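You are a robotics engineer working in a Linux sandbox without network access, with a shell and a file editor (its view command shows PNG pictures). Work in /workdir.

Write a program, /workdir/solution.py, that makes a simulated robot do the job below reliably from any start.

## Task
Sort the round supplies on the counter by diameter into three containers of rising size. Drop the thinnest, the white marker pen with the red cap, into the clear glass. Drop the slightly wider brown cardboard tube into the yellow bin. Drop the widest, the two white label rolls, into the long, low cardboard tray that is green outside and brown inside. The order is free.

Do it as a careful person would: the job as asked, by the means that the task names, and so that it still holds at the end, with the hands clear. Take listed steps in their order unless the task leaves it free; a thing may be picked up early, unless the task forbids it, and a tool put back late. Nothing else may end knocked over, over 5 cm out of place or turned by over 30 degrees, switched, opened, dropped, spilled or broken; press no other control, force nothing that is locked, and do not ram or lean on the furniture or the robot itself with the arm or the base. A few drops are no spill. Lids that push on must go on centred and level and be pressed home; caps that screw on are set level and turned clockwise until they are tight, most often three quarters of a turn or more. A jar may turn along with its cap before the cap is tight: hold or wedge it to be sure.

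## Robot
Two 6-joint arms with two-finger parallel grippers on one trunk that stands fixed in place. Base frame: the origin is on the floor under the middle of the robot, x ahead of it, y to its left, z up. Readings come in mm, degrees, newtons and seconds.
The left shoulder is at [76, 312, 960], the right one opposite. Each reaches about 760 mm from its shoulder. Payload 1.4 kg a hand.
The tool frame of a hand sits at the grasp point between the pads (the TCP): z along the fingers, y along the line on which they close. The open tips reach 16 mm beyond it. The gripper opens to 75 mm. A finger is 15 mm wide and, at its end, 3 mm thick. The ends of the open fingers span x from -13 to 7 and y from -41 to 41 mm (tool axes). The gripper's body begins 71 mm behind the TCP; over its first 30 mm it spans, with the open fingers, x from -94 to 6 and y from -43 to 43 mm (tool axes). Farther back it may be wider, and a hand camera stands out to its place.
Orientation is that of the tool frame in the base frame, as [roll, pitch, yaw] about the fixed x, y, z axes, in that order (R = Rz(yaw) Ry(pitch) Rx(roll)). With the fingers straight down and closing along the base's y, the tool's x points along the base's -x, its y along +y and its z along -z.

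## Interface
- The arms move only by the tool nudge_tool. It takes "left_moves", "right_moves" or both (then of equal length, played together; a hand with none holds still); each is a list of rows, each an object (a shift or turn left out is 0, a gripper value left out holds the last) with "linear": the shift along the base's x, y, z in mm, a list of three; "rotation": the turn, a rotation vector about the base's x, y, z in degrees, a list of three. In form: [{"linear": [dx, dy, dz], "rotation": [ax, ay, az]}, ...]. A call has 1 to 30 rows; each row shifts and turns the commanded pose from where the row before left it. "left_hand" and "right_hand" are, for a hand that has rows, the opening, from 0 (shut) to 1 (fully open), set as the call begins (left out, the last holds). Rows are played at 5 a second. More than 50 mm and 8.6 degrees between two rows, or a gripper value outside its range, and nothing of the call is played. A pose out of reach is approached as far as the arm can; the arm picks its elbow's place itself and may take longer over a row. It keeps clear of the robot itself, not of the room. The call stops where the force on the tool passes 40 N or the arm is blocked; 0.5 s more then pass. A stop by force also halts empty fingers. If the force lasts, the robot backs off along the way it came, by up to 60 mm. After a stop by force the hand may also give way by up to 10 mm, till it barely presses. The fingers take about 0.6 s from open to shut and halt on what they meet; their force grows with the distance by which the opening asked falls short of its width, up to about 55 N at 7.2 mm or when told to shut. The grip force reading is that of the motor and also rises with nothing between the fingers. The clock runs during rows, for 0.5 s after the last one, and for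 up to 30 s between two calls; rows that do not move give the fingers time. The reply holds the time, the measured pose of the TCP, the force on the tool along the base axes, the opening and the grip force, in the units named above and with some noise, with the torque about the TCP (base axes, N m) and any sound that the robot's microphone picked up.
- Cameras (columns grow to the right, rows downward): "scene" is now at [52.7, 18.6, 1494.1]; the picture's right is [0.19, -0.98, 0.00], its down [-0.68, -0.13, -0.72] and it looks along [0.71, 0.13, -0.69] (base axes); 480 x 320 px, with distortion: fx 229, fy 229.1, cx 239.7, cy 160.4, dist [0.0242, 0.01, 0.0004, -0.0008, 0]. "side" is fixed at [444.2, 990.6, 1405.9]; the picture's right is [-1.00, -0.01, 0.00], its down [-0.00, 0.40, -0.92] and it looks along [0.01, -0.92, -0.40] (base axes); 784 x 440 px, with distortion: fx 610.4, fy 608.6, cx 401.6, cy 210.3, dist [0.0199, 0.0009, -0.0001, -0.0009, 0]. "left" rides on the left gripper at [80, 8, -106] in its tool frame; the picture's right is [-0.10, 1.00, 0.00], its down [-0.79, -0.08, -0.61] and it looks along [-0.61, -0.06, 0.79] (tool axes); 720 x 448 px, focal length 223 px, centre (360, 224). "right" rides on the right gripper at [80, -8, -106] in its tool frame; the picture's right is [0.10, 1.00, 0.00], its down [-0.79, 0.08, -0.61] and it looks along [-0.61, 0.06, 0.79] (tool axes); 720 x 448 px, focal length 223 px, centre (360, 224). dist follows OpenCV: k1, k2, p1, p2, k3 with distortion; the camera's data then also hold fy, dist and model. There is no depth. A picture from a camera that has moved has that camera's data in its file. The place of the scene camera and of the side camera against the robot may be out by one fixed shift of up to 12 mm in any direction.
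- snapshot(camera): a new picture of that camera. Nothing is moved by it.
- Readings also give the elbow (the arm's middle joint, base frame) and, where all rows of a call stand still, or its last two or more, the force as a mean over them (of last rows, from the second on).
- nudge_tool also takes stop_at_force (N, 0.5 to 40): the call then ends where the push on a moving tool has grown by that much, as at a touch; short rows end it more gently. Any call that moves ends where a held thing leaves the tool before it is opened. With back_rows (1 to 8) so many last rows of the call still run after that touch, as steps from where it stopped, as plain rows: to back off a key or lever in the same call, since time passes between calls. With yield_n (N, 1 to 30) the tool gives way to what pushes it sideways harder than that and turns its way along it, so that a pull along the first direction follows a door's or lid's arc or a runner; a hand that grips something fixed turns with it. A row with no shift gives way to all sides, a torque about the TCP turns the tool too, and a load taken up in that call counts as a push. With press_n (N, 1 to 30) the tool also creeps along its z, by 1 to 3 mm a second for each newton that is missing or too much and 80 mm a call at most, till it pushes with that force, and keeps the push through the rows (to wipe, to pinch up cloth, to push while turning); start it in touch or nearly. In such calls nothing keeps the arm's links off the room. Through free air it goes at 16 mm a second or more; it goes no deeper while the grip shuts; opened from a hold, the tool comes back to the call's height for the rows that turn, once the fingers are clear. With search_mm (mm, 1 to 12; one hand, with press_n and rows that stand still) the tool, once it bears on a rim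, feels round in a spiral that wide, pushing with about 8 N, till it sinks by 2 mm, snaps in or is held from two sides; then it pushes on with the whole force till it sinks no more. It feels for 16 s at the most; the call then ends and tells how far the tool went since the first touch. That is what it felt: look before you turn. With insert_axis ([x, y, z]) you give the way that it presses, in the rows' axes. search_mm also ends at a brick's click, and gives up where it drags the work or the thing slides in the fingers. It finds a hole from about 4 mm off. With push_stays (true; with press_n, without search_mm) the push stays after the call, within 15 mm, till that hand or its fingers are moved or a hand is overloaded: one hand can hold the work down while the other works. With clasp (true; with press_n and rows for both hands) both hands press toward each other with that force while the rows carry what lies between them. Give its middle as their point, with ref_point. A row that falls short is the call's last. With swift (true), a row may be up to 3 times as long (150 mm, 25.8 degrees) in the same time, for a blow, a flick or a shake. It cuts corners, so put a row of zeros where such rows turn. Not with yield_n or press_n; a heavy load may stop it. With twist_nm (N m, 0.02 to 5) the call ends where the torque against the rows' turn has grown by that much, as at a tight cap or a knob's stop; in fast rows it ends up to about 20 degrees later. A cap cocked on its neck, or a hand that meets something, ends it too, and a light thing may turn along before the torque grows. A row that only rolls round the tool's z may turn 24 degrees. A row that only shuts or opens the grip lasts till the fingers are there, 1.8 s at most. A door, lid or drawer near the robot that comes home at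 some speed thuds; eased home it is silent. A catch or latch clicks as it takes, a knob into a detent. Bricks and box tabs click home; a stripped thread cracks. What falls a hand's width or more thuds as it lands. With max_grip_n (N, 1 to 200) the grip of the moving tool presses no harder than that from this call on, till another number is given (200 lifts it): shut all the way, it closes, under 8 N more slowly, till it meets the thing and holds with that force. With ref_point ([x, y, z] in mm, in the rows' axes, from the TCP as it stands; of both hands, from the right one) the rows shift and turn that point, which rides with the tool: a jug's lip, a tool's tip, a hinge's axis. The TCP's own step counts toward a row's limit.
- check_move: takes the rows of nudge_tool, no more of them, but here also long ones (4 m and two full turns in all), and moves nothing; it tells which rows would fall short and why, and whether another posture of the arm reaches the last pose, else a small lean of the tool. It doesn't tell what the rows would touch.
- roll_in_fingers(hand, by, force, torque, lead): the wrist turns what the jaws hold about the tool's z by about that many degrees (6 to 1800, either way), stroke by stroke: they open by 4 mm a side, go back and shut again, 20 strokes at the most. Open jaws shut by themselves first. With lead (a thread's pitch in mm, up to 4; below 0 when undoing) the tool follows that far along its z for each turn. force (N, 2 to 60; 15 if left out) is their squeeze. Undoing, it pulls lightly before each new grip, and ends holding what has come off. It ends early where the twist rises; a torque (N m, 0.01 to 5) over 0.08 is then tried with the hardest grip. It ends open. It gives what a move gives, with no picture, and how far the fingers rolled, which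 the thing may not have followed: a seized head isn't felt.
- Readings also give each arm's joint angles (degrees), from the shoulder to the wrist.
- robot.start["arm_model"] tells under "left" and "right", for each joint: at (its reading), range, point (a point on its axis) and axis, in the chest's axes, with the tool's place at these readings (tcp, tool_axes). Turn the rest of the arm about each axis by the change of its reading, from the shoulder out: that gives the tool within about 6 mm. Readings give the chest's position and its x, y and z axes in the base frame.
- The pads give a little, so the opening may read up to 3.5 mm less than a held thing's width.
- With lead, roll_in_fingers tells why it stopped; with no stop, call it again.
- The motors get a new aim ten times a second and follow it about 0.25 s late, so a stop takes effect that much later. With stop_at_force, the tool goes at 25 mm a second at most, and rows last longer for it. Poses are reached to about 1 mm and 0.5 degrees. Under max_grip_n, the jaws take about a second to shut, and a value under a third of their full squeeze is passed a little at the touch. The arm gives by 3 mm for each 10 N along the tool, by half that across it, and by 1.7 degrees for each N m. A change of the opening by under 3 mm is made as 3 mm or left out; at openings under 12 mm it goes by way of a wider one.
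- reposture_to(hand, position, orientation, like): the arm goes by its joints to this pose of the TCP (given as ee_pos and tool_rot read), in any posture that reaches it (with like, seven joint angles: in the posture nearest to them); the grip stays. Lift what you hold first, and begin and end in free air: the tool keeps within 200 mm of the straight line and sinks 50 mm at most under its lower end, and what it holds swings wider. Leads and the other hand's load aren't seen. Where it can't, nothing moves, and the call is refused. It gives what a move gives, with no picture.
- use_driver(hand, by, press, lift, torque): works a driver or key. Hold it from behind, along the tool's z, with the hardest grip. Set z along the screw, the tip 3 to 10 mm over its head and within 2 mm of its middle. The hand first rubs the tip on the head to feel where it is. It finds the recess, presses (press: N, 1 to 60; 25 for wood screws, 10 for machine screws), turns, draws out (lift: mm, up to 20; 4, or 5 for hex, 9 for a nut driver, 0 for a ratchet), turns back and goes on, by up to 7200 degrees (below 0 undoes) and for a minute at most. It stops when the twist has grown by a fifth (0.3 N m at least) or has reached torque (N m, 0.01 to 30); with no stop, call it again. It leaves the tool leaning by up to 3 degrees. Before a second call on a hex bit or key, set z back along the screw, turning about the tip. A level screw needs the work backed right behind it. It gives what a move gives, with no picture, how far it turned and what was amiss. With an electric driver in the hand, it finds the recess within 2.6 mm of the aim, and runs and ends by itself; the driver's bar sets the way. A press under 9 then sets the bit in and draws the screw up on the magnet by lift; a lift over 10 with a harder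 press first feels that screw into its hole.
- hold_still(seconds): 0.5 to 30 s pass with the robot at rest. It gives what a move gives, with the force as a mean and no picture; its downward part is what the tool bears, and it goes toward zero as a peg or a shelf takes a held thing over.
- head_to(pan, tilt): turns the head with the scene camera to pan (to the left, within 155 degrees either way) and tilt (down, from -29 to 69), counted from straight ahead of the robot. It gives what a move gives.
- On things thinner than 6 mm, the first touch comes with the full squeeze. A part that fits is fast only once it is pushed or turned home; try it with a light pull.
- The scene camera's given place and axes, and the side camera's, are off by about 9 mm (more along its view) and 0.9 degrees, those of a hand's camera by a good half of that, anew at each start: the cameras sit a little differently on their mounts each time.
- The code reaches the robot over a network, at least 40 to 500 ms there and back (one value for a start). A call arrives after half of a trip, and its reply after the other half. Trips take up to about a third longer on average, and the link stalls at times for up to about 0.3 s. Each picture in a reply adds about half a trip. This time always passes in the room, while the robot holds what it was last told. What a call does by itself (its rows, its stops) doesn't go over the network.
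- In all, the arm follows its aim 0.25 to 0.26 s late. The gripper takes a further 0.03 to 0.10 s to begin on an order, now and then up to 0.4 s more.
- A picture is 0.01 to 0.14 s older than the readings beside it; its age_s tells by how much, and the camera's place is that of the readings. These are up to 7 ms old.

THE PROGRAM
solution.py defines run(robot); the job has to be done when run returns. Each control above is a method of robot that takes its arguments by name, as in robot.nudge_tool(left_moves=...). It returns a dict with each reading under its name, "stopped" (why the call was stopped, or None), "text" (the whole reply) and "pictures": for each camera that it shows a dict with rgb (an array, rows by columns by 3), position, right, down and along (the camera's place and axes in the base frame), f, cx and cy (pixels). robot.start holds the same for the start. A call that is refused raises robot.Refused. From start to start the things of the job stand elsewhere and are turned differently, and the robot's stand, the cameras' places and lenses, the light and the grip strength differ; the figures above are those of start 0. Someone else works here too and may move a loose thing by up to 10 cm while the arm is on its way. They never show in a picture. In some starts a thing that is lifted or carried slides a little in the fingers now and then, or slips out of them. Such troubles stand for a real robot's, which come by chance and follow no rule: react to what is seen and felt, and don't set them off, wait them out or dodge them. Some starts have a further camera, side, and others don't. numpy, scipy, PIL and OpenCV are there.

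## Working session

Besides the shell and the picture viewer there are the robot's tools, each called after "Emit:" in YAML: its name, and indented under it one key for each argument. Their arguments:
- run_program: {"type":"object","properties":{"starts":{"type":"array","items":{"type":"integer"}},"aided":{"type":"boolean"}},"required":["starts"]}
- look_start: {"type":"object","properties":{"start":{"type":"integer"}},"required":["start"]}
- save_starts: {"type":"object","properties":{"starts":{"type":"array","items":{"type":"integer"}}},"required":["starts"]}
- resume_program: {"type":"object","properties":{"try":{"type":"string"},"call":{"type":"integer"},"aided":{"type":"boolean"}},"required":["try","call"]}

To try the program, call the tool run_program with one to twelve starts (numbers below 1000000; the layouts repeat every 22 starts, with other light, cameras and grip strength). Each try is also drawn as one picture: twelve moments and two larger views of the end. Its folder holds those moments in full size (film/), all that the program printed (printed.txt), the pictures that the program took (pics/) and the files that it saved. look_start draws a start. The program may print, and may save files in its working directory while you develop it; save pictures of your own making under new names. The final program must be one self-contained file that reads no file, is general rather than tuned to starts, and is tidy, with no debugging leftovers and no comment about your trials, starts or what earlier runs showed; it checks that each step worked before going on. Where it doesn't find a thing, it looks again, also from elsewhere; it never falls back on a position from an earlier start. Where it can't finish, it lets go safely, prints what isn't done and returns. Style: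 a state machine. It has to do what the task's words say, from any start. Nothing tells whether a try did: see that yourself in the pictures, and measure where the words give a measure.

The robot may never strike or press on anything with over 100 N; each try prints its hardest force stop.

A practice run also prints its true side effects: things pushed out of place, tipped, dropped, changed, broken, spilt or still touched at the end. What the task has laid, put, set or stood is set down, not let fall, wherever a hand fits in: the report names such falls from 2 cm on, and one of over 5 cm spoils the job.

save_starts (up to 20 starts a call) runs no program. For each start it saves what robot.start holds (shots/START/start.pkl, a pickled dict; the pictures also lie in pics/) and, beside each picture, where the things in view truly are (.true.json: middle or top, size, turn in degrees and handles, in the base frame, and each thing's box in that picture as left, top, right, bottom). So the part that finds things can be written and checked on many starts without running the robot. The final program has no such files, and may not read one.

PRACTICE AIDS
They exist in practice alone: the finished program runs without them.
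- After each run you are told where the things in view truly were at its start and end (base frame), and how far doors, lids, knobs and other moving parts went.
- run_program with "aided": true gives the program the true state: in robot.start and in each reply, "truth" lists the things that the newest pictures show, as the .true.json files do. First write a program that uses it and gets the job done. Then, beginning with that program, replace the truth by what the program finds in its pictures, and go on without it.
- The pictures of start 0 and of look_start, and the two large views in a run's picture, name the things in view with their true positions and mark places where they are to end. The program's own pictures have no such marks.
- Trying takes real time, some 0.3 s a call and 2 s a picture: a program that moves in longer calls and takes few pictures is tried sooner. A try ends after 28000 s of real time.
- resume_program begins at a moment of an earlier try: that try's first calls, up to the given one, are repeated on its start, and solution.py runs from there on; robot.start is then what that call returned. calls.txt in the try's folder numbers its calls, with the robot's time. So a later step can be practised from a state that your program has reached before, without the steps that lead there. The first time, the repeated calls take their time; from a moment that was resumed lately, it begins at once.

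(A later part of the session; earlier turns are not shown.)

```bash
cd /workdir && sed -n 420,900p solution.py
```

```text
    def hides(self, points):
        """Which points lie outside the picture or behind what is hidden."""
        return np.pad(self.hidden, 1, constant_values=True)[self.cells(self.project(points))]

    def edge_match(self, ends, shown, blur):
        """For outlines made of short pieces: how well edges run along them, and the share that is hidden."""
        run, middle = ends[..., 1] - ends[..., 0], (ends[..., 1] + ends[..., 0]) / 2
        length = np.abs(run) + 1e-3
        found = cv2.remap(self.edges[blur], middle.real.astype(np.float32), middle.imag.astype(np.float32),
                          cv2.INTER_LINEAR, borderMode=cv2.BORDER_CONSTANT, borderValue=(0, 0, 1))
        doubled = (run / length) ** 2
        weight = shown * np.clip(length, 0.1, 25)
        weight = weight / np.maximum(weight.sum(-1, keepdims=True), 1e-6)
        return -dot(weight, found[..., 0] * doubled.real + found[..., 1] * doubled.imag), dot(weight, found[..., 2])

    def straight_edges(self):
        """For each long straight edge, the normal of the plane through it and the camera, and its length."""
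        grey = cv2.cvtColor(self.rgb, cv2.COLOR_RGB2GRAY)
        ends = cv2.createLineSegmentDetector().detect(grey)[0].reshape(-1, 2, 2)
        length = np.linalg.norm(ends[:, 1] - ends[:, 0], axis=1)
        column, row = np.clip(ends.mean(1).astype(int), 0, np.array(grey.shape[::-1]) - 1).T
        keep = (length > 18) & ~self.hidden[row, column]
        rays = self.rays(ends[keep])
        return unit(np.cross(rays[:, 0], rays[:, 1])), length[keep]


# ---------------------------------------------------------------- what things look like

FINGER_OUTLINE = np.array([[-30, 0, -20], [-12.6, 0, 6], [-3, 0, 15], [5.8, 1, 16], [5.8, 3, 16], [4, 9, -8.7],
                           [4, 15.7, -25]])
FINGER_HULL = np.concatenate([FINGER_OUTLINE, [[5, 24, -50], [5, 26, -62], [-62, 0, -48], [-62, 0, -70], [5, 12, -80]]])
BODY_HULL = np.stack(grid([-94, 6], [-42, 42], [-63, -110]), -1)


def fingers(points, gap):
    """Points of one finger, given from its pad, on both fingers."""
    return [(points + [0, gap / 2, 0]) * [1, side, 1] for side in (1, -1)]


def pieces_of(corners, count):
    """Start and end points of the pieces of a line through corners, count between each two."""
    corners = np.asarray(corners, float)
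    points = np.concatenate([np.linspace(a, b, count, endpoint=False) for a, b in zip(corners, corners[1:])]
                            + [corners[-1:]])
    return np.stack([points[:-1], points[1:]], 1)


def circle(height, radius, count):
    return heading(np.linspace(0, 2 * np.pi, count + 1)) * radius + UP * height


class Look:
    """A thing's outline and its patches of paint, in its own frame."""

    def set_patches(self, patches):
        """Each patch is (paint, points, their normals, weight); a point with no normal shows from all sides."""
        self.points = np.concatenate([points for _, points, _, _ in patches])
        self.normals = np.concatenate([np.broadcast_to(normals, points.shape) for _, points, normals, _ in patches])
        self.paints = np.concatenate([np.full(len(points), paint) for paint, points, _, _ in patches])
        self.weights = np.concatenate([np.full(len(points), weight / len(points)) for _, points, _, weight in patches])

    def match(self, view, centres, axes, blur, stride=1):
        """For many poses: the match of the edges, the hidden share of the outline and the match of the paints."""
        frames = self.frames(unit(view.origin - centres), axes)
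        eye = dot(frames, (view.origin - centres)[:, None]).astype(np.float32)
        frames = (frames @ view.axes).astype(np.float32)
        pieces, shown = self.outline(eye, stride)
        ends = (pieces.reshape(len(pieces), -1, 3) - eye[:, None]) @ frames
        edges, hidden = view.edge_match(view.pixels(ends).reshape(len(eye), -1, 2), shown, blur)
        facing = (eye @ self.normals.T - dot(self.points, self.normals)) / np.linalg.norm(eye, axis=1)[:, None]
        weight = self.weights * np.where(self.normals.any(1), ramp(facing, 0.05, 0.3), 1.0) + 1e-6
        found = view.paint_at(self.paints, view.pixels((self.points.astype(np.float32) - eye[:, None]) @ frames))
        return edges, hidden, dot(weight, found) / weight.sum(1)

    def merit(self, *poses, **options):
        edges, hidden, paints = self.match(*poses, **options)
        return edges + 0.25 * hidden + 0.5 * paints


class Round(Look):
    """A body of revolution about z: bands of (foot, its radius, top, its radius, paint), and a bore in its top."""

    def __init__(self, bands, bore=0.0, key=None):
        self.key, self.clear = key, bands[0][4] is None
        self.foot, self.top = bands[0][0], bands[-1][2]
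        count = 32 if bands[0][1] > 20 else 20
        rings = [band[:2] for band in bands] + [bands[-1][2:4]]
        bores = [(self.top, bore)] if bore else []
        self.hoops = np.concatenate([pieces_of(circle(*ring, count), 1) for ring in rings + bores])
        self.outer = np.arange(len(self.hoops)) < count * len(rings)
        self.flank = np.concatenate([pieces_of([band[:2], band[2:4]], int((band[2] - band[0]) / 5) + 1) for band in bands])
        patches = []
        for foot, radius, top, _, paint in bands:
            angle, height = grid([-0.6, 0, 0.6], np.linspace(foot, top, 5)[1:-1])
            weight = min((top - foot) / 20, 1)
            patches.append((paint, heading(angle) * radius + UP * height[:, None], heading(angle), weight))
            if paint in (RED, BROWN):
                beside = np.stack(grid([0], [-radius - 6, radius + 6], height[:3]), -1)
                patches.append((NOT_RED if paint == RED else NOT_BROWN, beside, 0.0, weight / 2))
        radius, paint = bands[-1][3:]
        if bore:
            patches.append((DARK, circle(self.top, bore / 2, 4)[1:], UP, 1.0))
        if radius > bore + 5:
            patches.append((paint, circle(self.top, (radius + bore) / 2, 6)[1:], UP, radius / 30))
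        if self.clear:
            patches = [(WHITE, np.concatenate([circle(0, radius, 8)[1:] for radius in (12, 26)]), 0.0, 1.0)]
        self.set_patches(patches)

    @staticmethod
    def frames(toward, axes):
        x = unit(toward - axes * dot(toward, axes)[:, None])
        return np.stack([x, np.cross(axes, x), axes], 1)

    def outline(self, eye, stride):
        """The pieces of the rings and of the two flanks, and which of them show from each eye."""
        hoops, flank = self.hoops[::stride].astype(np.float32), self.flank[::stride].astype(np.float32)
        x, y, z = hoops.mean(1).T
        shown = ((eye[:, :1] * x > x * x + y * y) & self.outer[::stride]
                 | (z == self.top) & (self.clear | (eye[:, 2:] > z)) | (z == self.foot) & (eye[:, 2:] < z))
        graze = np.minimum(flank[..., 1] / np.maximum(eye[:, :1, None], 1e-3), 1)
        x, y, z = np.broadcast_arrays(flank[..., 1] * graze, flank[..., 1] * np.sqrt(1 - graze ** 2), flank[..., 0])
        pieces = [np.broadcast_to(hoops, (len(eye),) + hoops.shape), np.stack([x, y, z], -1), np.stack([x, -y, z], -1)]
        return np.concatenate(pieces, 1), np.concatenate([shown, np.tile(graze[..., 0] < 1, 2)], 1)


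class Box(Look):
    """An open box whose rim slopes down to its front."""

    def __init__(self, size, outside, inside):
        self.key = ((size.front + size.back) / 2, inside)
        foot = np.array([[-1, -1, 0], [1, -1, 0], [1, 1, 0], [-1, 1, 0]]) * [size.half_x, size.half_y, 0]
        rim = foot + np.outer([size.front, size.back, size.back, size.front], UP)
        lines = [(rim[i], rim[i - 3], 20, [0, 1, 2, 3]) for i in range(4)]
        lines += [(foot[i], foot[i - 3], 14, [i]) for i in range(4)]
        lines += [(foot[i], rim[i], 6, [i, i - 1]) for i in range(4)]
        self.pieces = np.concatenate([pieces_of([a, b], count) for a, b, count, _ in lines]).astype(np.float32)
        self.walls = np.concatenate([np.tile(np.eye(4)[walls].sum(0), (count, 1)) for _, _, count, walls in lines])
        self.outward = heading(np.pi / 2 * np.arange(-1, 3))
        self.reach = dot(self.outward, foot)
        opening = pieces_of(rim[[0, 1, 2, 3, 0]] * [0.85, 0.88, 1], 4)[:, 0]
        patches = [(inside, opening, UP, 2.0)]
        for i in range(4):
            patches.append((outside, np.linspace(foot[i], foot[i - 3], 12)[[1, 4, 7, 10]] + UP * 10, self.outward[i], 0.5))
        self.set_patches(patches)

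    @staticmethod
    def frames(toward, axes):
        return np.stack([axes, np.cross(UP, axes), np.broadcast_to(UP, axes.shape)], 1)

    def outline(self, eye, stride):
        walls = self.walls[::stride]
        return self.pieces[None, ::stride], ((eye @ self.outward.T > self.reach) @ walls.T > 0) | walls.all(1)


LOOKS = {
    "tube": Round([(-27, 12.3, 27, 12.3, BROWN)], bore=11.0, key=(0, BROWN)),
    "roll": Round([(-27, 30, 27, 30, WHITE)], bore=12.3),
    "marker": Round([(-67.5, 8.2, -60, 8.2, RED), (-60, 8.2, 17, 8.2, WHITE), (17, 9.1, 66.5, 8.2, RED)], key=(42, RED)),
    "glass": Round([(0, 33.8, 92, 39, None)], key=(0, WHITE)),
    "bin": Box(CONTAINERS["bin"], YELLOW, YELLOW),
    "tray": Box(CONTAINERS["tray"], GREEN, BROWN),
}


# ---------------------------------------------------------------- finding things

def climb(merit, spread, count=160, blurs=(2, 2, 2, 1, 1, 1, 1, 0, 0, 0, 0, 0)):
    """The offsets near zero, of about this spread, that get the most merit, by a narrowing random search."""
    spread = np.asarray(spread, float)
    free = np.flatnonzero(spread)
    random = np.random.default_rng(0)
    mean, root = np.zeros(len(free)), np.eye(len(free))
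    offsets = np.zeros((count, len(spread)))
    for blur in blurs:
        trials = mean + random.standard_normal((count, len(free))) @ root.T
        offsets[:, free] = trials * spread[free]
        best = trials[np.argsort(0.004 * dot(trials, trials) - merit(offsets, blur))[:count // 8]]
        scatter = (best - mean).T @ (best - mean) / len(best)
        mean, root = best.mean(0), np.linalg.cholesky(0.8 * scatter + 0.15 * root @ root.T)
    offsets[0, free] = mean * spread[free]
    return offsets[0]


def refine(view, thing, shifts, turns, **options):
    """The pose near that of thing which fits the view best, within about these shifts and turns (degrees)."""
    look = LOOKS[thing.kind]

    def poses(offsets):
        return thing.centre + offsets[:, :3], turn(offsets[:, 3:]) @ thing.axis

    best = poses(climb(lambda offsets, blur: look.merit(view, *poses(offsets), blur),
                       [*shifts, *np.radians(turns)], **options)[None])
    edges, hidden, paints = (float(value[0]) for value in look.match(view, *best, 0))
    return Thing(thing.kind, best[0][0], best[1][0], edges / max(1 - hidden, 0.6) * paints)


def fit_near(view, thing, spread=5.0):
    """Refines the pose of a thing at rest: it may be turned if it lies, and may lean if it is a standing marker."""
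    turns = [0, 0, spread] if not thing.upright else [3, 3, 0] if thing.kind == "marker" else [0, 0, 0]
    return refine(view, thing, [spread, spread, 2.5], turns)


def search(view, kind, overturned=False, perch=0.0):
    """The places on the counter, or this far above it, where a view looks most like this kind of thing."""
    look, boxy = LOOKS[kind], kind in BOXES
    if boxy or kind == "marker":
        axes = heading(np.radians(np.arange(0, 360, 7.5)))
    else:
        axes = np.vstack([heading(np.radians(np.arange(0, 360, 20))), -UP]) if overturned else UP[None]
    height = perch + (0.0 if kind in CONTAINERS else half_height(kind, axes[0]))
    along, paint = look.key or (0.0, None)
    keys = along * (np.tile(UP, (len(axes), 1)) if boxy else axes)
    pitch = 8 if boxy else 3 if len(axes) == 1 else 4
    columns, rows = grid(*(np.arange(0, size, pitch) for size in view.hidden.shape[::-1]))
    rays = view.rays(np.stack([columns, rows], -1))
    reach = (COUNTER + height + keys[0, 2] - view.origin[2]) / np.where(rays[:, 2] == 0, 1e-9, rays[:, 2])
    points = view.origin + rays * reach[:, None]
    likely = (reach > 0) & (np.abs(points[:, :2] - WORK_MIDDLE) < WORK_HALF).all(1)
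    if paint is not None:
        likely &= view.paint_at(paint, columns + 1j * rows) > (0.45 if boxy else 0.55)
    return best_fits(view, kind, (points[likely, None] - keys).reshape(-1, 3), np.tile(axes, (likely.sum(), 1)))


def marker_in(view, glass):
    """The poses in which a view looks most like a marker that stands in the glass or leans on its rim."""
    size, steps = CONTAINERS["glass"], np.arange(-24, 25, 6)
    x, y, toward, leaning, cap_up = grid(steps, steps, np.radians(np.arange(0, 360, 15)), [0, 1], [-1, 1])
    foot = np.stack([x, y, np.full_like(x, size.floor)], -1)
    rim = np.where(leaning[:, None], heading(toward) * 29, foot * [1, 1, 0]) + UP * size.back
    axes = unit(rim - foot)
    possible = (np.hypot(x, y) < 26) & ((leaning > 0) | (toward == 0))
    centres = glass.centre + foot + axes * SUPPLIES["marker"].length / 2
    return best_fits(view, "marker", centres[possible], (axes * cap_up[:, None])[possible])


def best_fits(view, kind, centres, axes, keep=3):
    """The best few of many poses, each refined."""
    look, boxy = LOOKS[kind], kind in BOXES
    if not len(centres):
        return []
    merit = np.concatenate([look.merit(view, centres[i:i + 2000], axes[i:i + 2000], 2, stride=3 if boxy else 2)
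                            for i in range(0, len(centres), 2000)])
    found = []
    while len(found) < keep and merit.max() > 0:
        best = np.argmax(merit)
        found.append(fit_near(view, Thing(kind, centres[best], axes[best]), 7.0 if boxy else 5.0))
        merit[(np.linalg.norm(centres - centres[best], axis=1) < (50 if boxy else 20)) & (axes @ axes[best] > 0.8)] = 0
    return found


def mount_error(views, gap):
    """How far a hand's camera sits from its given place, told by where its fingers show."""
    pieces = np.concatenate([pieces_of(outline, 8) for outline in fingers(FINGER_OUTLINE, gap)])

    def merit(shifts, blur):
        return np.mean([view.edge_match(view.project(pieces - shifts[:, None, None]), 1.0, blur)[0] for view in views], 0)

    return climb(merit, [7, 6, 7], count=800)


def wrist_offset(arm, views, readings):
    """The offset of the wrist's angles under which the furniture's edges run along the base's axes."""
    sightings = [(arm.read_posture(*reading), *view.straight_edges()) for view, reading in zip(views, readings)]

    def merit(offsets, blur):
        agreement = 0.0
        for posture, normals, lengths in sightings:
            miss = np.abs(arm.pose(posture + offsets)[1] @ normals.T).min(1)
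            agreement += np.exp(-(miss / (0.01 + 0.012 * blur)) ** 2) @ lengths
        return agreement / (sum(lengths.sum() for _, _, lengths in sightings) + 1)

    return climb(merit, np.radians([0, 0, 0, 5, 5, 5]), count=1200)



# ---------------------------------------------------------------- what is where

COUNTS = {**dict.fromkeys(CONTAINERS, 1), **{kind: size.count for kind, size in SUPPLIES.items()}}
FAINT, LIKELY, PLAIN, SURE = 0.25, 0.33, 0.42, 0.5
CONVINCING = {"tube": SURE, "roll": SURE, "marker": LIKELY}
SAME_PLACE = 18.0
MAX_MOVE = 140.0
PERCHES = (25.0, 45.0, 70.0, CONTAINERS["glass"].back)


def ranked(things):
    return sorted(things, key=lambda thing: -thing.score)


def agreed(views, find):
    """What is found in any of the views, as all of them place and rate it; near, open views count the most."""
    things = []
    for thing in ranked(thing for view in views for thing in find(view)):
        if thing.score > LIKELY and all(thing.apart(other) > SAME_PLACE for other in things):
            fits = [fit_near(view, thing, 4.0) for view in views]
            scores = np.array([max(fit.score, 0.01) for fit in fits])
            trust = np.array([(1.01 - view.hides(thing.hull()).mean()) / np.linalg.norm(view.origin - thing.centre)
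                              for view in views]) ** 4
            centre = np.average([fit.centre for fit in fits], axis=0, weights=trust * scores ** 4)
            things.append(replace(thing, centre=centre, score=np.average(scores, weights=trust * scores)))
    return things


class Scene:
    """What is known of the supplies and the containers."""

    def __init__(self):
        self.things = []

    def of_kind(self, kind):
        return [thing for thing in self.things if thing.kind == kind]

    def home(self, kind):
        """The container in which this kind of supply belongs, if it has been found."""
        return next(iter(self.of_kind(SUPPLIES[kind].home)), None)

    def is_sorted(self, thing):
        home = thing.kind in SUPPLIES and self.home(thing.kind)
        return bool(home) and home.holds(thing)

    def missing(self):
        return [kind for kind, count in COUNTS.items() if len(self.of_kind(kind)) < count]

    def has_room(self, thing, instead_of=None):
        return not any(thing.clashes(other) for other in self.things if other is not instead_of)

    def admit(self, candidates):
        """Takes in the most credible candidates of the kinds that are missing."""
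        for thing in ranked(candidates):
            if thing.score > LIKELY and thing.kind in self.missing() and self.has_room(thing):
                self.things.append(thing)

    def overturned(self, view, kind):
        """Sightings of a supply out of its usual pose: tipped over, or for the marker, in the glass or on a perch."""
        if kind != "marker":
            return search(view, kind, overturned=True)
        return ([thing for glass in self.of_kind("glass") for thing in marker_in(view, glass)]
                + [thing for perch in PERCHES for thing in search(view, kind, perch=perch) if thing.score > SURE])

    def rebuild(self, views):
        """Finds everything anew; what was seen in its container is taken to stay there unless it shows elsewhere."""
        stowed = [thing.seen_from(*self.home(thing.kind).pose) for thing in self.things if self.is_sorted(thing)]
        found = [thing for kind in COUNTS for thing in agreed(views, lambda view: search(view, kind))]
        known, self.things = self.things, []
        self.admit(thing for thing in found if thing.score > SURE or thing.kind in CONTAINERS)
        self.admit(thing for thing in known if thing.kind in CONTAINERS and thing.kind in self.missing()
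                   and any(fit_near(view, thing).score > FAINT for view in views))
        self.admit(thing.moved(*self.home(thing.kind).pose) for thing in stowed if self.home(thing.kind))
        for kind in set(self.missing()) & set(SUPPLIES):
            found += [thing for thing in agreed(views, lambda view: self.overturned(view, kind))
                      if thing.score > CONVINCING[kind]]
        self.admit(found)

    def track(self, view, thing):
        """Where a known thing shows in a view, be it moved; None if it doesn't show."""
        stayed = fit_near(view, thing)
        moved = [other for other in search(view, thing.kind, thing.axis[2] < 0.7)
                 if other.apart(thing) < MAX_MOVE and self.has_room(other, thing)
                 and other.score > max(stayed.score + 0.05, PLAIN)]
        best = max(moved + [stayed], key=lambda other: other.score)
        return best if best.score > LIKELY else None

    def has_moved(self, view, thing):
        """Whether a view shows a known thing well, but somewhere else."""
        found = self.track(view, thing)
        return found is not None and found.score > PLAIN and found.apart(thing) > 1.5 * SAME_PLACE

    def update(self, thing, found):
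        """Puts a thing, and what it holds, at its new place."""
        for held in [other for other in self.things if thing.holds(other)]:
            carried = held.seen_from(*thing.pose).moved(*found.pose)
            held.centre, held.axis = carried.centre, carried.axis
        thing.centre, thing.axis = found.centre, found.axis

# ---------------------------------------------------------------- planning

MIN_SLACK = 3.0
MIN_CLEARANCE = 4.0
MARKER_HOLDS = {33.0: 0.0, -33.0: 1.5, 52.0: 4.0, -52.0: 5.5}  # distance from the middle toward the cap: its cost


@dataclass
class Stroke:
    """A tool pose, and the straight way out of it, which is also the way in."""
    pos: np.ndarray
    rot: np.ndarray
    way_out: np.ndarray
    cost: float

    @property
    def inside(self):
        return self.pos, self.rot

    @property
    def outside(self):
        return self.pos + self.way_out, self.rot

    def level_with(self, goal, pose):
        """The pose brought to the height of the goal, along the way out."""
        return pose[0] + self.way_out * (goal[0][2] - pose[0][2]) / self.way_out[2], pose[1]


def as_held(thing, pos, rot):
    """A supply in the tool frame, once the closing pads have centred it and squared it up."""
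    load = thing.seen_from(pos, rot)
    return replace(load, centre=load.centre * [1, 0, 1], axis=unit(load.axis * [1, 0, 1]))


def stretch_cost(slack):
    return np.where(slack > MIN_SLACK, np.maximum(15 - slack, 0) * 0.13, np.inf)


class Planner:
    """Finds grasps, places and paths that one arm can reach without touching the given obstacles."""

    def __init__(self, arm, obstacles):
        self.arm, self.obstacles = arm, obstacles

    def check(self, pos, rot, gap, load=None):
        """Joint slack, clearance from the obstacles and the robot's height over the counter, for many poses."""
        posture, slack = self.arm.solve(pos, rot)
        centres, radii = self.arm.hand_balls(gap)
        link_centres, link_radii = self.arm.link_balls(posture)
        own = len(link_radii) + len(radii)
        if load is not None:
            centres, radii = (np.concatenate(pair) for pair in zip((centres, radii), load_balls(load)))
        centres = np.concatenate([link_centres, pos[:, None] + centres @ rot.transpose(0, 2, 1)], 1)
        radii = np.broadcast_to(np.concatenate([link_radii, radii]), centres.shape[:2])
        low = centres[..., 2] - radii - COUNTER
        near = low < 140
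        room = np.full(low.shape, 50.0)
        if self.obstacles:
            points = centres[near]
            room[near] = np.min([obstacle.distance(points) for obstacle in self.obstacles], 0) - radii[near]
        return slack, room.min(1), low[:, :own].min(1)

    def strain(self, pos, rot, gap, load):
        """A cost for being near limits and obstacles; infinite where a pose is ruled out."""
        slack, clearance, height = self.check(pos, rot, gap, load)
        cost = stretch_cost(slack) + np.maximum(20 - clearance, 0) ** 2 * 0.02
        return np.where((clearance > MIN_CLEARANCE) & (height > 1.0), cost, np.inf)

    def best_stroke(self, pos, rot, cost, ways_out, gap, load=None):
        """The cheapest of the candidate poses that can be entered along one of its ways out, or None."""
        bound = cost + stretch_cost(self.arm.solve(pos, rot)[1])
        order = np.argsort(bound)[:min(np.isfinite(bound).sum(), 5000)]
        best = None
        for first in range(0, len(order), 80):
            batch = order[first:first + 80]
            if best and best.cost <= bound[batch[0]] + 0.2:
                break
            total = cost[batch] + self.strain(pos[batch], rot[batch], gap, load)
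            index = batch[np.argsort(total)[:min(np.sum(total < (best.cost if best else np.inf)), 10)]]
            if not len(index):
                continue
            samples = pos[index, None, None] + ways_out[index, :, None] * np.linspace(0, 1, 8)[:, None]
            turned = np.broadcast_to(rot[index, None, None], samples.shape + (3,))
            along = self.strain(samples.reshape(-1, 3), turned.reshape(-1, 3, 3), gap, load)
            along = along.reshape(samples.shape[:-1]).max(-1) + 0.15 * np.arange(ways_out.shape[1]) + cost[index, None]
            i, way = np.unravel_index(np.argmin(along), along.shape)
            if along[i, way] < (best.cost if best else np.inf):
                best = Stroke(pos[index[i]], rot[index[i]], ways_out[index[i], way], along[i, way])
        return best

    @staticmethod
    def ways_out(rot, rise):
        """Ways up by rise that stay in the plane of the fingers, from upright to leaning back."""
        back = unit(np.cross(UP, rot[..., 1]))
        up = np.cross(rot[..., 1], back)
        return (up[:, None] + back[:, None] * np.array([0, 0.3, 0.6, 0.9])[:, None]) * np.reshape(rise, (-1, 1, 1))

    def azimuth(self, point):
        return np.arctan2(point[1] - self.arm.base[1], point[0] - self.arm.base[0])

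    def grasp(self, thing, tilt, shift):
        """The best grasp with this tilt; a lying thing is held shift beyond its middle."""
        size, outward = SUPPLIES[thing.kind], self.azimuth(thing.centre)
        centre = thing.centre + UP * (thing.support - thing.underside)
        if thing.upright:
            swing = np.radians(np.arange(-90, 91, 7.5))
            rot = tool_frame(outward + swing, tilt)
```

```bash
cd /workdir && sed -n 900,1500p solution.py
```

```text
            rot = tool_frame(outward + swing, tilt)
            pos = np.tile(centre + UP * (size.length / 2 - 10 - size.radius / 3), (len(rot), 1))
            cost = 0.5 * np.abs(swing)
        else:
            flip, lean, skew = grid([0, np.pi], np.radians([0, -7, 7, -14, 14]), np.radians([0, -12, 12, -24, 24]))
            along = np.arctan2(thing.axis[1], thing.axis[0]) + flip
            rot = turn(heading(along + skew) * lean[:, None]) @ tool_frame(along + skew, tilt)
            pos = centre + heading(along) * shift
            tips = np.array([[x, y * (size.gap / 2 + 3), FINGERTIP] for x in (-6, 7) for y in (-1, 1)])
            short = thing.support + 2.0 - pos[:, 2] - (rot[:, 2] @ tips.T).min(1)
            pos = pos + rot[..., 2] * (np.maximum(short, 0) / rot[:, 2, 2])[:, None]
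            cost = 12 * np.abs(lean) + 14 * np.abs(skew) + 0.2 * np.abs(wrap(along - outward))
        return self.best_stroke(pos, rot, cost, self.ways_out(rot, 70.0), size.gap)

    def place(self, load, container):
        """The best tool pose that holds the load (given in the tool frame) just over the container's floor."""
        candidates = self.into_glass if container.kind == "glass" else self.into_box
        return self.best_stroke(*candidates(load, container), SUPPLIES[load.kind].gap, load)

    @staticmethod
    def into_glass(load, glass):
        size, box = SUPPLIES[load.kind], CONTAINERS[glass.kind]
        lean, toward, spin, drop = grid(np.radians([0, 6, 12, 18, 24]), np.radians(np.arange(0, 360, 45)),
                                        np.radians(np.arange(0, 360, 10)), [5, 10, 16, 24, 34])
        down = heading(toward) * np.sin(lean)[:, None] - UP * np.cos(lean)[:, None]
        long_end = load.axis * np.sign(load.axis @ load.centre)
        rot = turn(down * spin[:, None]) @ turn(unit(np.cross(long_end, down)) * np.arccos(down @ long_end)[:, None])
        low = box.floor + drop + size.radius * np.sin(lean)
        depth = (box.back - low) / np.cos(lean)
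        centre = glass.centre + UP * ((low + box.back) / 2)[:, None] + down * ((depth - size.length) / 2)[:, None]
        cost = np.where((lean > 0) | (toward == 0), 5.0 * lean + 0.1 * drop + 0.2 * np.maximum(drop - 16, 0), np.inf)
        return centre - rot @ load.centre, rot, cost, (-down * (depth + 25)[:, None])[:, None]

    def into_box(self, load, container):
        size, box = SUPPLIES[load.kind], CONTAINERS[container.kind]
        reach_x, reach_y = box.half_x - size.radius - 20, box.half_y - size.radius - 25
        slope = np.arctan2(load.axis[0], load.axis[2])
        tilt = slope + np.radians(np.arange(-270, 270, 9))
        tilt = tilt[(tilt > 0.0) & (tilt < 1.25)]
        x, y, swing, tilt, drop = grid(np.linspace(-reach_x, reach_x, 3 + 4 * (reach_x > 40)),
                                       np.linspace(-reach_y, reach_y, 7), np.radians([-30, -15, 0, 15, 30]),
                                       tilt, [2, 9, 17, 28, 40])
        rot = tool_frame(self.azimuth(container.centre) + swing, tilt)
        axis = rot @ load.axis
        centre = (container.centre + np.outer(x, container.axis) + np.outer(y, np.cross(UP, container.axis))
                  + UP * (box.floor + drop + half_height(load.kind, axis))[:, None])
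        askew = np.abs(wrap(4 * np.arccos(np.clip(axis[:, 2], -1, 1)))) / 4
        spread = (size.count - 1) * box.half_y * 0.44
        cost = (np.hypot(x, np.abs(y) - spread) * 0.015 + 0.5 * np.abs(swing) + 0.13 * drop + 0.4 * size.radius * askew)
        return centre - rot @ load.centre, rot, cost, self.ways_out(rot, box.back + 18 - box.floor - drop)

    def job(self, thing, container):
        """The grasp that is cheapest together with the place it allows, or None."""
        holds = MARKER_HOLDS if thing.kind == "marker" else {0.0: 0.0}
        options = []
        for tilt, shift in zip(*grid(np.radians(np.arange(20 if thing.upright else -40, 61, 5)), list(holds))):
            grasp = self.grasp(thing, tilt, shift)
            place = grasp and self.place(as_held(thing, grasp.pos, grasp.rot), container)
            if place:
                extra = place.cost + 0.3 * angle_between(grasp.rot, place.rot) + holds[shift]
                options.append(replace(grasp, cost=grasp.cost + extra))
        return min(options, key=lambda option: option.cost, default=None)

    def vantage(self, view, thing, pose, gap, load=None, stand_off=0.0):
        """The pose near the given one from which the camera (a view in the tool frame) sees the thing well."""
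        back, rise, nod, roll = grid([0, 30, 60, 100, 140], [-30, 0, 30, 60], np.radians([0, 12, 24, 36, 48]),
                                     np.radians([0, -25, 25, -50, 50, -75, 75]))
        outward = heading(self.azimuth(pose[0]))
        pos = pose[0] - np.outer(back + stand_off, outward) + np.outer(rise + stand_off / 2, UP)
        rot = turn(np.outer(nod, np.cross(UP, outward))) @ pose[1] @ turn(np.outer(roll, UP))
        hidden = view.hides((thing.hull() - pos[:, None]) @ rot).mean(1)
        cost = 8 * hidden + (back + np.abs(rise)) / 70 + 0.6 * (nod + np.abs(roll)) + self.strain(pos, rot, gap, load)
        best = np.argmin(cost)
        return (pos[best], rot[best]) if np.isfinite(cost[best]) else pose

    def path(self, start, goal, gap, load=None):
        """Poses from start to goal, by the joints and arched over what is in the way, or None."""
        ends = self.arm.solve(*(np.array(pair) for pair in zip(start, goal)))[0]
        s = np.linspace(0, 1, 41)[:, None]
        direct = ends[0] + (ends[1] - ends[0]) * s
        arch = np.minimum(np.sin(np.pi * s) * 1.5, 1)
        high = self.arm.solve(self.arm.base + [420, 0, COUNTER + 260], tool_frame(0.0, np.radians(50)))[0]
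        raised = (high - direct) * [0, 1, 1, 1, 0, 0]
        best, best_room = None, 0.0
        for lift, blend in ((0, 0), (20, 0), (40, 0), (70, 0), (0, 0.3), (20, 0.3), (0, 0.6), (0, 1.0)):
            pos, rot = self.arm.pose(direct + raised * arch * blend)
            pos = pos + UP * lift * arch
            slack, clearance, height = self.check(pos, rot, gap, load)
            if load is not None:
                height = np.minimum(height, (pos + rot @ load.centre)[:, 2] - half_height(load.kind, rot @ load.axis) - COUNTER)
            room = np.minimum(clearance, height)
            if slack.min() < min(1.0, slack[0], slack[-1]) - 0.1:
                continue
            if room.min() >= min(16.0, room[0] - 1, room[-1] - 1):
                return pos, rot
            if room.min() > best_room:
                best, best_room = (pos, rot), room.min()
        return best



# ---------------------------------------------------------------- moving and looking

ROW_SHIFT = 36.0
ROW_TURN = np.radians(6.5)
MAX_ROWS = 30
TOUCH_FORCE = 20.0
STILL = {"linear": [0.0, 0.0, 0.0], "rotation": [0.0, 0.0, 0.0]}


class Body:
    """The robot in true poses: plays paths, works the fingers and takes pictures."""

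    def __init__(self, robot):
        self.robot, self.readings = robot, robot.start
        chest = np.array(robot.start["chest position"], float)
        self.arms = {hand: Arm(hand, robot.start["arm_model"][hand], chest) for hand in HANDS}
        self.mounts = dict.fromkeys(HANDS, 0.0)
        self.tints = dict.fromkeys(HANDS, 1.0)

    def reading(self, hand):
        rot = Rotation.from_euler("xyz", self.readings[f"{hand}_tool_rot"], degrees=True).as_matrix()
        return np.array(self.readings[f"{hand}_ee_pos"], float), rot

    def pose(self, hand):
        return self.arms[hand].true_pose(*self.reading(hand))

    def gap(self, hand):
        return float(self.readings[f"{hand}_finger_gap"])

    def shoot(self, hand):
        """A new picture from a hand's camera, with the reading of the tool's pose."""
        return self.robot.snapshot(camera=hand)["pictures"][hand], self.reading(hand)

    def develop(self, hand, picture, reading):
        """A picture as a view in the tool frame."""
        pos, rot = reading
        axes = np.stack([picture["right"], picture["down"], picture["along"]], 1)
        return View(picture, rot.T @ (picture["position"] - pos) + self.mounts[hand], rot.T @ axes, self.tints[hand])

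    def gripper(self, hand):
        return fingers(FINGER_HULL, self.gap(hand)) + [BODY_HULL]

    def tool_view(self, hand):
        return self.develop(hand, *self.shoot(hand)).without(*self.gripper(hand))

    def view(self, hand):
        return self.tool_view(hand).moved(*self.pose(hand))

    def calibrate(self, hand, shots):
        """Learns from a hand's pictures of the room its camera's colour cast and mount, and its wrist's offset."""
        arm = self.arms[hand]
        white = np.mean([white_of(picture["rgb"]) for picture, _ in shots[1:]], 0)
        self.tints[hand] = white / white.mean()
        self.mounts[hand] = mount_error([self.develop(hand, *shot) for shot in shots], self.gap(hand))
        views = [self.develop(hand, *shot).without(*self.gripper(hand)) for shot in shots]
        arm.calibrate(wrist_offset(arm, views, [reading for _, reading in shots]))

    def follow(self, paths, pace=1.0, **options):
        """Moves each hand through its poses with a soft start and stop; true if nothing stopped the move."""
        tracks = {}
        for hand, path in paths.items():
            pos, rot = self.arms[hand].reading(*path)
            effort = np.maximum(np.linalg.norm(np.diff(pos, axis=0), axis=1) / ROW_SHIFT,
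                                angle_between(rot[1:], rot[:-1]) / ROW_TURN)
            tracks[hand] = pos, rot, np.concatenate([[0], np.cumsum(effort / pace + 1e-6)])
        count = int(np.ceil(max(effort[-1] for _, _, effort in tracks.values()))) + 2
        speed = np.minimum(np.minimum(np.arange(count), np.arange(count)[::-1]) + 1, 3)
        progress = np.concatenate([[0], np.cumsum(speed)]) / speed.sum()
        rows = {}
        for hand, (pos, rot, effort) in tracks.items():
            at = np.minimum(progress * effort[-1], effort[-1])
            shifts = np.diff([np.interp(at, effort, pos[:, i]) for i in range(3)], axis=1).T
            frames = Slerp(effort, Rotation.from_matrix(rot))(at)
            turns = (frames[1:] * frames[:-1].inv()).as_rotvec(degrees=True)
            rows[f"{hand}_moves"] = [{"linear": s.tolist(), "rotation": t.tolist()}
                                     for s, t in zip(shifts, turns)] + [STILL] * 2
        for first in range(0, count + 2, MAX_ROWS):
            batch = {name: moves[first:first + MAX_ROWS] for name, moves in rows.items()}
            self.readings = self.robot.nudge_tool(**batch, **options)
            if self.readings["stopped"]:
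                self.readings = self.robot.hold_still(seconds=1.0)
                return False
        return True

    def line(self, hand, pos, rot):
        """The straight path from where a hand is to a pose."""
        return tuple(np.array(pair) for pair in zip(self.pose(hand), (pos, rot)))

    def straight(self, hand, pos, rot, **options):
        return self.follow({hand: self.line(hand, pos, rot)}, 0.5, **options)

    def settle(self, hand, pos, rot, within=2.5):
        """Takes out what joint friction has left between a hand and this pose; true if nothing stopped it."""
        for _ in range(3):
            now = self.pose(hand)
            if np.linalg.norm(pos - now[0]) < within and angle_between(rot, now[1]) < 0.012 * within:
                break
            if not self.straight(hand, pos, rot):
                return False
        return True

    def feel_to(self, hand, pos, rot, within=2.5):
        """Goes slowly up to a pose, or till something is in the way; gives the distance by which it fell short.

        Joint friction can pass for a touch, so a stop counts only where the hand then gets no farther.
        """
        way = unit(pos - self.pose(hand)[0])
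        before, short = np.inf, (pos - self.pose(hand)[0]) @ way
        while within < short < before - 3:
            self.straight(hand, pos, rot, stop_at_force=TOUCH_FORCE)
            before, short = short, (pos - self.pose(hand)[0]) @ way
        return short

    def grip(self, hand, gap, **options):
        """Sets the opening and waits for the fingers."""
        self.readings = self.robot.nudge_tool(
            **{f"{hand}_moves": [STILL] * 2, f"{hand}_hand": float(np.clip(gap / FULL_GAP, 0, 1))}, **options)


# ---------------------------------------------------------------- the job

# Poses of the left hand (the right one mirrors them): x, y, z in mm, then azimuth and tilt in degrees.
LOOKOUTS = [(500, 200, 1090, 0, 32), (400, 220, 1045, 0, 20), (470, 380, 1080, 15, 28), (450, 130, 1130, -15, 33),
            (350, 300, 1010, 0, 5)]
USUAL_LOOKOUTS = 2
PARKED = (360, 430, 1060, 10, 25)
CLEAR_HEIGHT = COUNTER + 125
MAX_PICKS = 6
MAX_CARRIES = 6
MAX_SEARCHES = 3
MAX_ALARMS = 3
MAX_FAULTS = 4


class State(Enum):
    RAISE = auto()
    CALIBRATE = auto()
    SURVEY = auto()
    CHOOSE = auto()
    APPROACH = auto()
    AIM = auto()
    GRIP = auto()
    LIFT = auto()
    CARRY = auto()
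    ALIGN = auto()
    LOWER = auto()
    RELEASE = auto()
    VERIFY = auto()
    PUT_BACK = auto()
    LET_GO = auto()
    FINISH = auto()
    END = auto()


@dataclass
class Job:
    """One supply on its way: load is the supply in the tool frame while it is held."""
    thing: Thing
    hand: str
    grasp: Stroke
    place: Stroke = None
    load: Thing = None
    carries: int = 0
    stand_off: float = 0.0

    @property
    def size(self):
        return SUPPLIES[self.thing.kind]


class Sorter:
    """The state machine: each state is the method of its name, which returns the next state."""

    def __init__(self, robot):
        self.body, self.scene = Body(robot), Scene()
        self.first_shots = {hand: (robot.start["pictures"][hand], self.body.reading(hand)) for hand in HANDS}
        self.job = None
        self.picks = Counter()
        self.searches = self.alarms = self.faults = 0

    def step(self, state):
        try:
            return getattr(self, f"do_{state.name.lower()}")()
        except Exception as fault:
            print(f"{state.name} failed: {fault!r}")
            self.faults += 1
            return self.after_fault(state)

    def after_fault(self, state):
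        """The state that makes the hands safe after a refused call or another fault."""
        if state is State.FINISH:
            return State.END
        if self.job and self.job.load and state is not State.PUT_BACK:
            return State.PUT_BACK
        if self.job and state is not State.LET_GO:
            return State.LET_GO
        return State.SURVEY if self.faults < MAX_FAULTS else State.FINISH

    # -- helpers

    def planner(self, hand, without=None):
        return Planner(self.body.arms[hand], [thing for thing in self.scene.things if thing is not without])

    def station(self, hand, values):
        x, y, z, azimuth, tilt = values
        side = self.body.arms[hand].side
        return np.array([x, y * side, z]), tool_frame(np.radians(azimuth) * side, np.radians(tilt))

    def load(self, hand):
        return self.job.load if self.job and self.job.hand == hand else None

    def travel(self, goals):
        """Takes hands to their goals on clear paths; true if they got there."""
        paths = {hand: self.planner(hand).path(self.body.pose(hand), goal, self.body.gap(hand), self.load(hand))
                 for hand, goal in goals.items()}
        return all(paths.values()) and self.body.follow(paths)

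    def station_both(self, values):
        return self.travel({hand: self.station(hand, values) for hand in HANDS})

    def holding(self):
        return self.job.size.radius < self.body.gap(self.job.hand) < 2 * self.job.size.radius + 7

    def look_past_load(self):
        """Takes a picture, finds in it how the load sits, and gives the rest as a view in the tool frame."""
        job = self.job
        view = self.body.tool_view(job.hand)
        seen = refine(view, job.load, [6, 0.7, 6], [1, 10, 1], count=400)
        job.load = seen if seen.score > LIKELY else job.load
        return view.without(job.load.hull())

    def plan_place(self):
        job = self.job
        job.place = self.planner(job.hand).place(job.load, self.scene.home(job.thing.kind))
        return job.place is not None

    def unsorted(self):
        """How many of each supply are not known to be in their container."""
        return +Counter({kind: size.count - sum(map(self.scene.is_sorted, self.scene.of_kind(kind)))
                         for kind, size in SUPPLIES.items()})

    def carry_on(self):
        """Goes on with the load if it is still in the fingers."""
        if self.holding():
            return State.CARRY
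        print(f"The {self.job.thing.kind} slipped out of the fingers.")
        return State.LET_GO

    # -- states

    def do_raise(self):
        """Lifts both hands straight up over everything on the counter."""
        goals = {hand: self.body.pose(hand)[0] * [1, 1, 0] + UP * CLEAR_HEIGHT for hand in HANDS}
        paths = {hand: self.body.line(hand, pos, tool_frame(0.0, np.radians(10))) for hand, pos in goals.items()}
        return State.CALIBRATE if self.body.follow(paths, 0.6) else State.FINISH

    def do_calibrate(self):
        shots = {hand: [self.first_shots[hand]] for hand in HANDS}
        for lookout in reversed(LOOKOUTS[:USUAL_LOOKOUTS]):
            self.station_both(lookout)
            for hand in HANDS:
                shots[hand].append(self.body.shoot(hand))
        for hand in HANDS:
            self.body.calibrate(hand, shots[hand])
        return State.SURVEY

    def do_survey(self):
        """Looks over the counter with both hands, from more places if something doesn't show."""
        self.job, views = None, []
        for hand in HANDS:
            if self.body.gap(hand) < FULL_GAP - 5:
                self.body.grip(hand, FULL_GAP)
        for count, lookout in enumerate(LOOKOUTS, 1):
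            self.station_both(lookout)
            views += [self.body.view(hand) for hand in HANDS]
            if count >= USUAL_LOOKOUTS:
                self.scene.rebuild(views)
                if not self.scene.missing():
                    break
        return State.CHOOSE

    def do_choose(self):
        """Picks the next supply, and the hand and the grasp for it."""
        for kind, size in SUPPLIES.items():
            home = self.scene.home(kind)
            if home is None or self.picks[kind] >= MAX_PICKS * size.count:
                continue
            jobs = [Job(thing, hand, self.planner(hand, thing).job(thing, home))
                    for thing in self.scene.of_kind(kind) if not home.holds(thing) for hand in HANDS]
            self.job = min((job for job in jobs if job.grasp), key=lambda job: job.grasp.cost, default=None)
            if self.job:
                self.picks[kind] += 1
                return State.APPROACH
        self.searches += 1
        return State.SURVEY if self.unsorted() and self.searches < MAX_SEARCHES else State.FINISH

    def do_approach(self):
        job = self.job
        self.body.grip(job.hand, job.size.gap)
        goals = {hand: job.grasp.outside if hand == job.hand else self.station(hand, PARKED) for hand in HANDS}
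        return State.AIM if self.travel(goals) and self.body.settle(job.hand, *job.grasp.outside) else State.SURVEY

    def do_aim(self):
        """Looks at the supply and its neighbours from close by, and corrects the grasp."""
        job, scene = self.job, self.scene
        view = self.body.view(job.hand)
        found = scene.track(view, job.thing)
        if found is None:
            return State.SURVEY
        if found.apart(job.thing) > SAME_PLACE:
            scene.update(job.thing, found)
            return State.CHOOSE
        neighbours = [thing for thing in scene.things if thing is not job.thing and not scene.is_sorted(thing)
                      and thing.distance(job.grasp.pos) < 150]
        if self.alarms < MAX_ALARMS and any(scene.has_moved(view, thing) for thing in neighbours):
            self.alarms += 1
            return State.SURVEY
        twist = turn(UP * np.arcsin(np.cross(job.thing.axis, found.axis)[2]))
        pos = found.centre + twist @ (job.grasp.pos - job.thing.centre)
        pos[2] = job.grasp.pos[2] + 0.7 * np.clip(found.underside - job.thing.support, -4, 6)
        job.grasp = replace(job.grasp, pos=pos, rot=twist @ job.grasp.rot)
        scene.update(job.thing, found)
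        return State.GRIP

    def do_grip(self):
        job, body = self.job, self.body
        if not body.settle(job.hand, *job.grasp.outside) or body.feel_to(job.hand, *job.grasp.inside) > 7:
            return State.LET_GO
        body.grip(job.hand, 0.0, max_grip_n=job.size.squeeze)
        if not self.holding():
            return State.LET_GO
        job.load = as_held(job.thing, *body.pose(job.hand))
        self.scene.things.remove(job.thing)
        return State.LIFT

    def do_lift(self):
        self.body.straight(self.job.hand, *self.job.grasp.outside)
        return self.carry_on()

    def do_carry(self):
        """Takes the load over its container, held so that the camera sees the container."""
        job = self.job
        job.carries += 1
        view = self.look_past_load()
        if job.carries > MAX_CARRIES or not self.plan_place():
            return State.PUT_BACK
        goal = self.planner(job.hand).vantage(view, self.scene.home(job.thing.kind), job.place.outside,
                                              self.body.gap(job.hand), job.load, job.stand_off)
        return State.ALIGN if self.travel({job.hand: goal}) and self.holding() else self.carry_on()

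    def do_align(self):
        """Looks where the container is now and brings the load right above its place."""
        job, home = self.job, self.scene.home(self.job.thing.kind)
        found = self.scene.track(self.look_past_load().moved(*self.body.pose(job.hand)), home)
        if found is None:
            job.stand_off = (job.stand_off + 50) % 150
            return State.CARRY
        moved = found.apart(home) > SAME_PLACE
        self.scene.update(home, found)
        if moved or job.stand_off or not self.plan_place():
            job.stand_off = 0.0
            return State.CARRY
        there = self.travel({job.hand: job.place.outside}) and self.body.settle(job.hand, *job.place.outside, 3.0)
        return State.LOWER if there and self.holding() else self.carry_on()

    def do_lower(self):
        """Lowers the load into the container, unless it has slid in the fingers or the container has moved."""
        job, body = self.job, self.body
        planned = job.load
        view = self.look_past_load().moved(*body.pose(job.hand))
        if job.load.apart(planned) > 10 or self.scene.has_moved(view, self.scene.home(job.thing.kind)):
            return State.CARRY
        if body.feel_to(job.hand, *job.place.inside, 6.0) < 20:
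            return State.RELEASE
        body.straight(job.hand, *job.place.outside)
        return self.carry_on()

    def do_release(self):
        job = self.job
        job.load = None
        self.body.grip(job.hand, job.size.gap)
        self.body.straight(job.hand, *job.place.outside)
        return State.VERIFY

    def do_verify(self):
        """Looks into the container for the supply; if it doesn't show there, the survey will hunt for it."""
        kind, view = self.job.thing.kind, self.body.view(self.job.hand)
        found = self.scene.overturned(view, kind) + ([] if kind == "marker" else search(view, kind))
        self.scene.admit(thing for thing in found if thing.score > CONVINCING[kind] and self.scene.is_sorted(thing))
        return State.SURVEY

    def do_put_back(self):
        """Sets a load that can't be delivered down where it was taken."""
        hand, grasp = self.job.hand, self.job.grasp
        for _ in range(3):
            if self.travel({hand: grasp.outside}) and self.body.settle(hand, *grasp.outside):
                break
        self.body.feel_to(hand, *grasp.level_with(grasp.inside, self.body.pose(hand)))
        return State.LET_GO

    def do_let_go(self):
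        """Opens the fingers and backs away from the counter."""
        job = self.job
        job.load = None
        self.body.grip(job.hand, job.size.gap)
        pose = self.body.pose(job.hand)
        clear = job.grasp.level_with(job.grasp.outside, pose)
        if clear[0][2] > pose[0][2] + 5:
            self.body.straight(job.hand, *clear)
        return State.SURVEY

    def do_finish(self):
        self.job = None
        for kind, count in self.unsorted().items():
            print(f"Not done: {count} x {kind} not seen in the {SUPPLIES[kind].home}.")
        if not self.unsorted():
            print("Done: all supplies are in their containers.")
        self.station_both(PARKED)
        return State.END


def run(robot):
    sorter, state = Sorter(robot), State.RAISE
    while state is not State.END:
        state = sorter.step(state)
```

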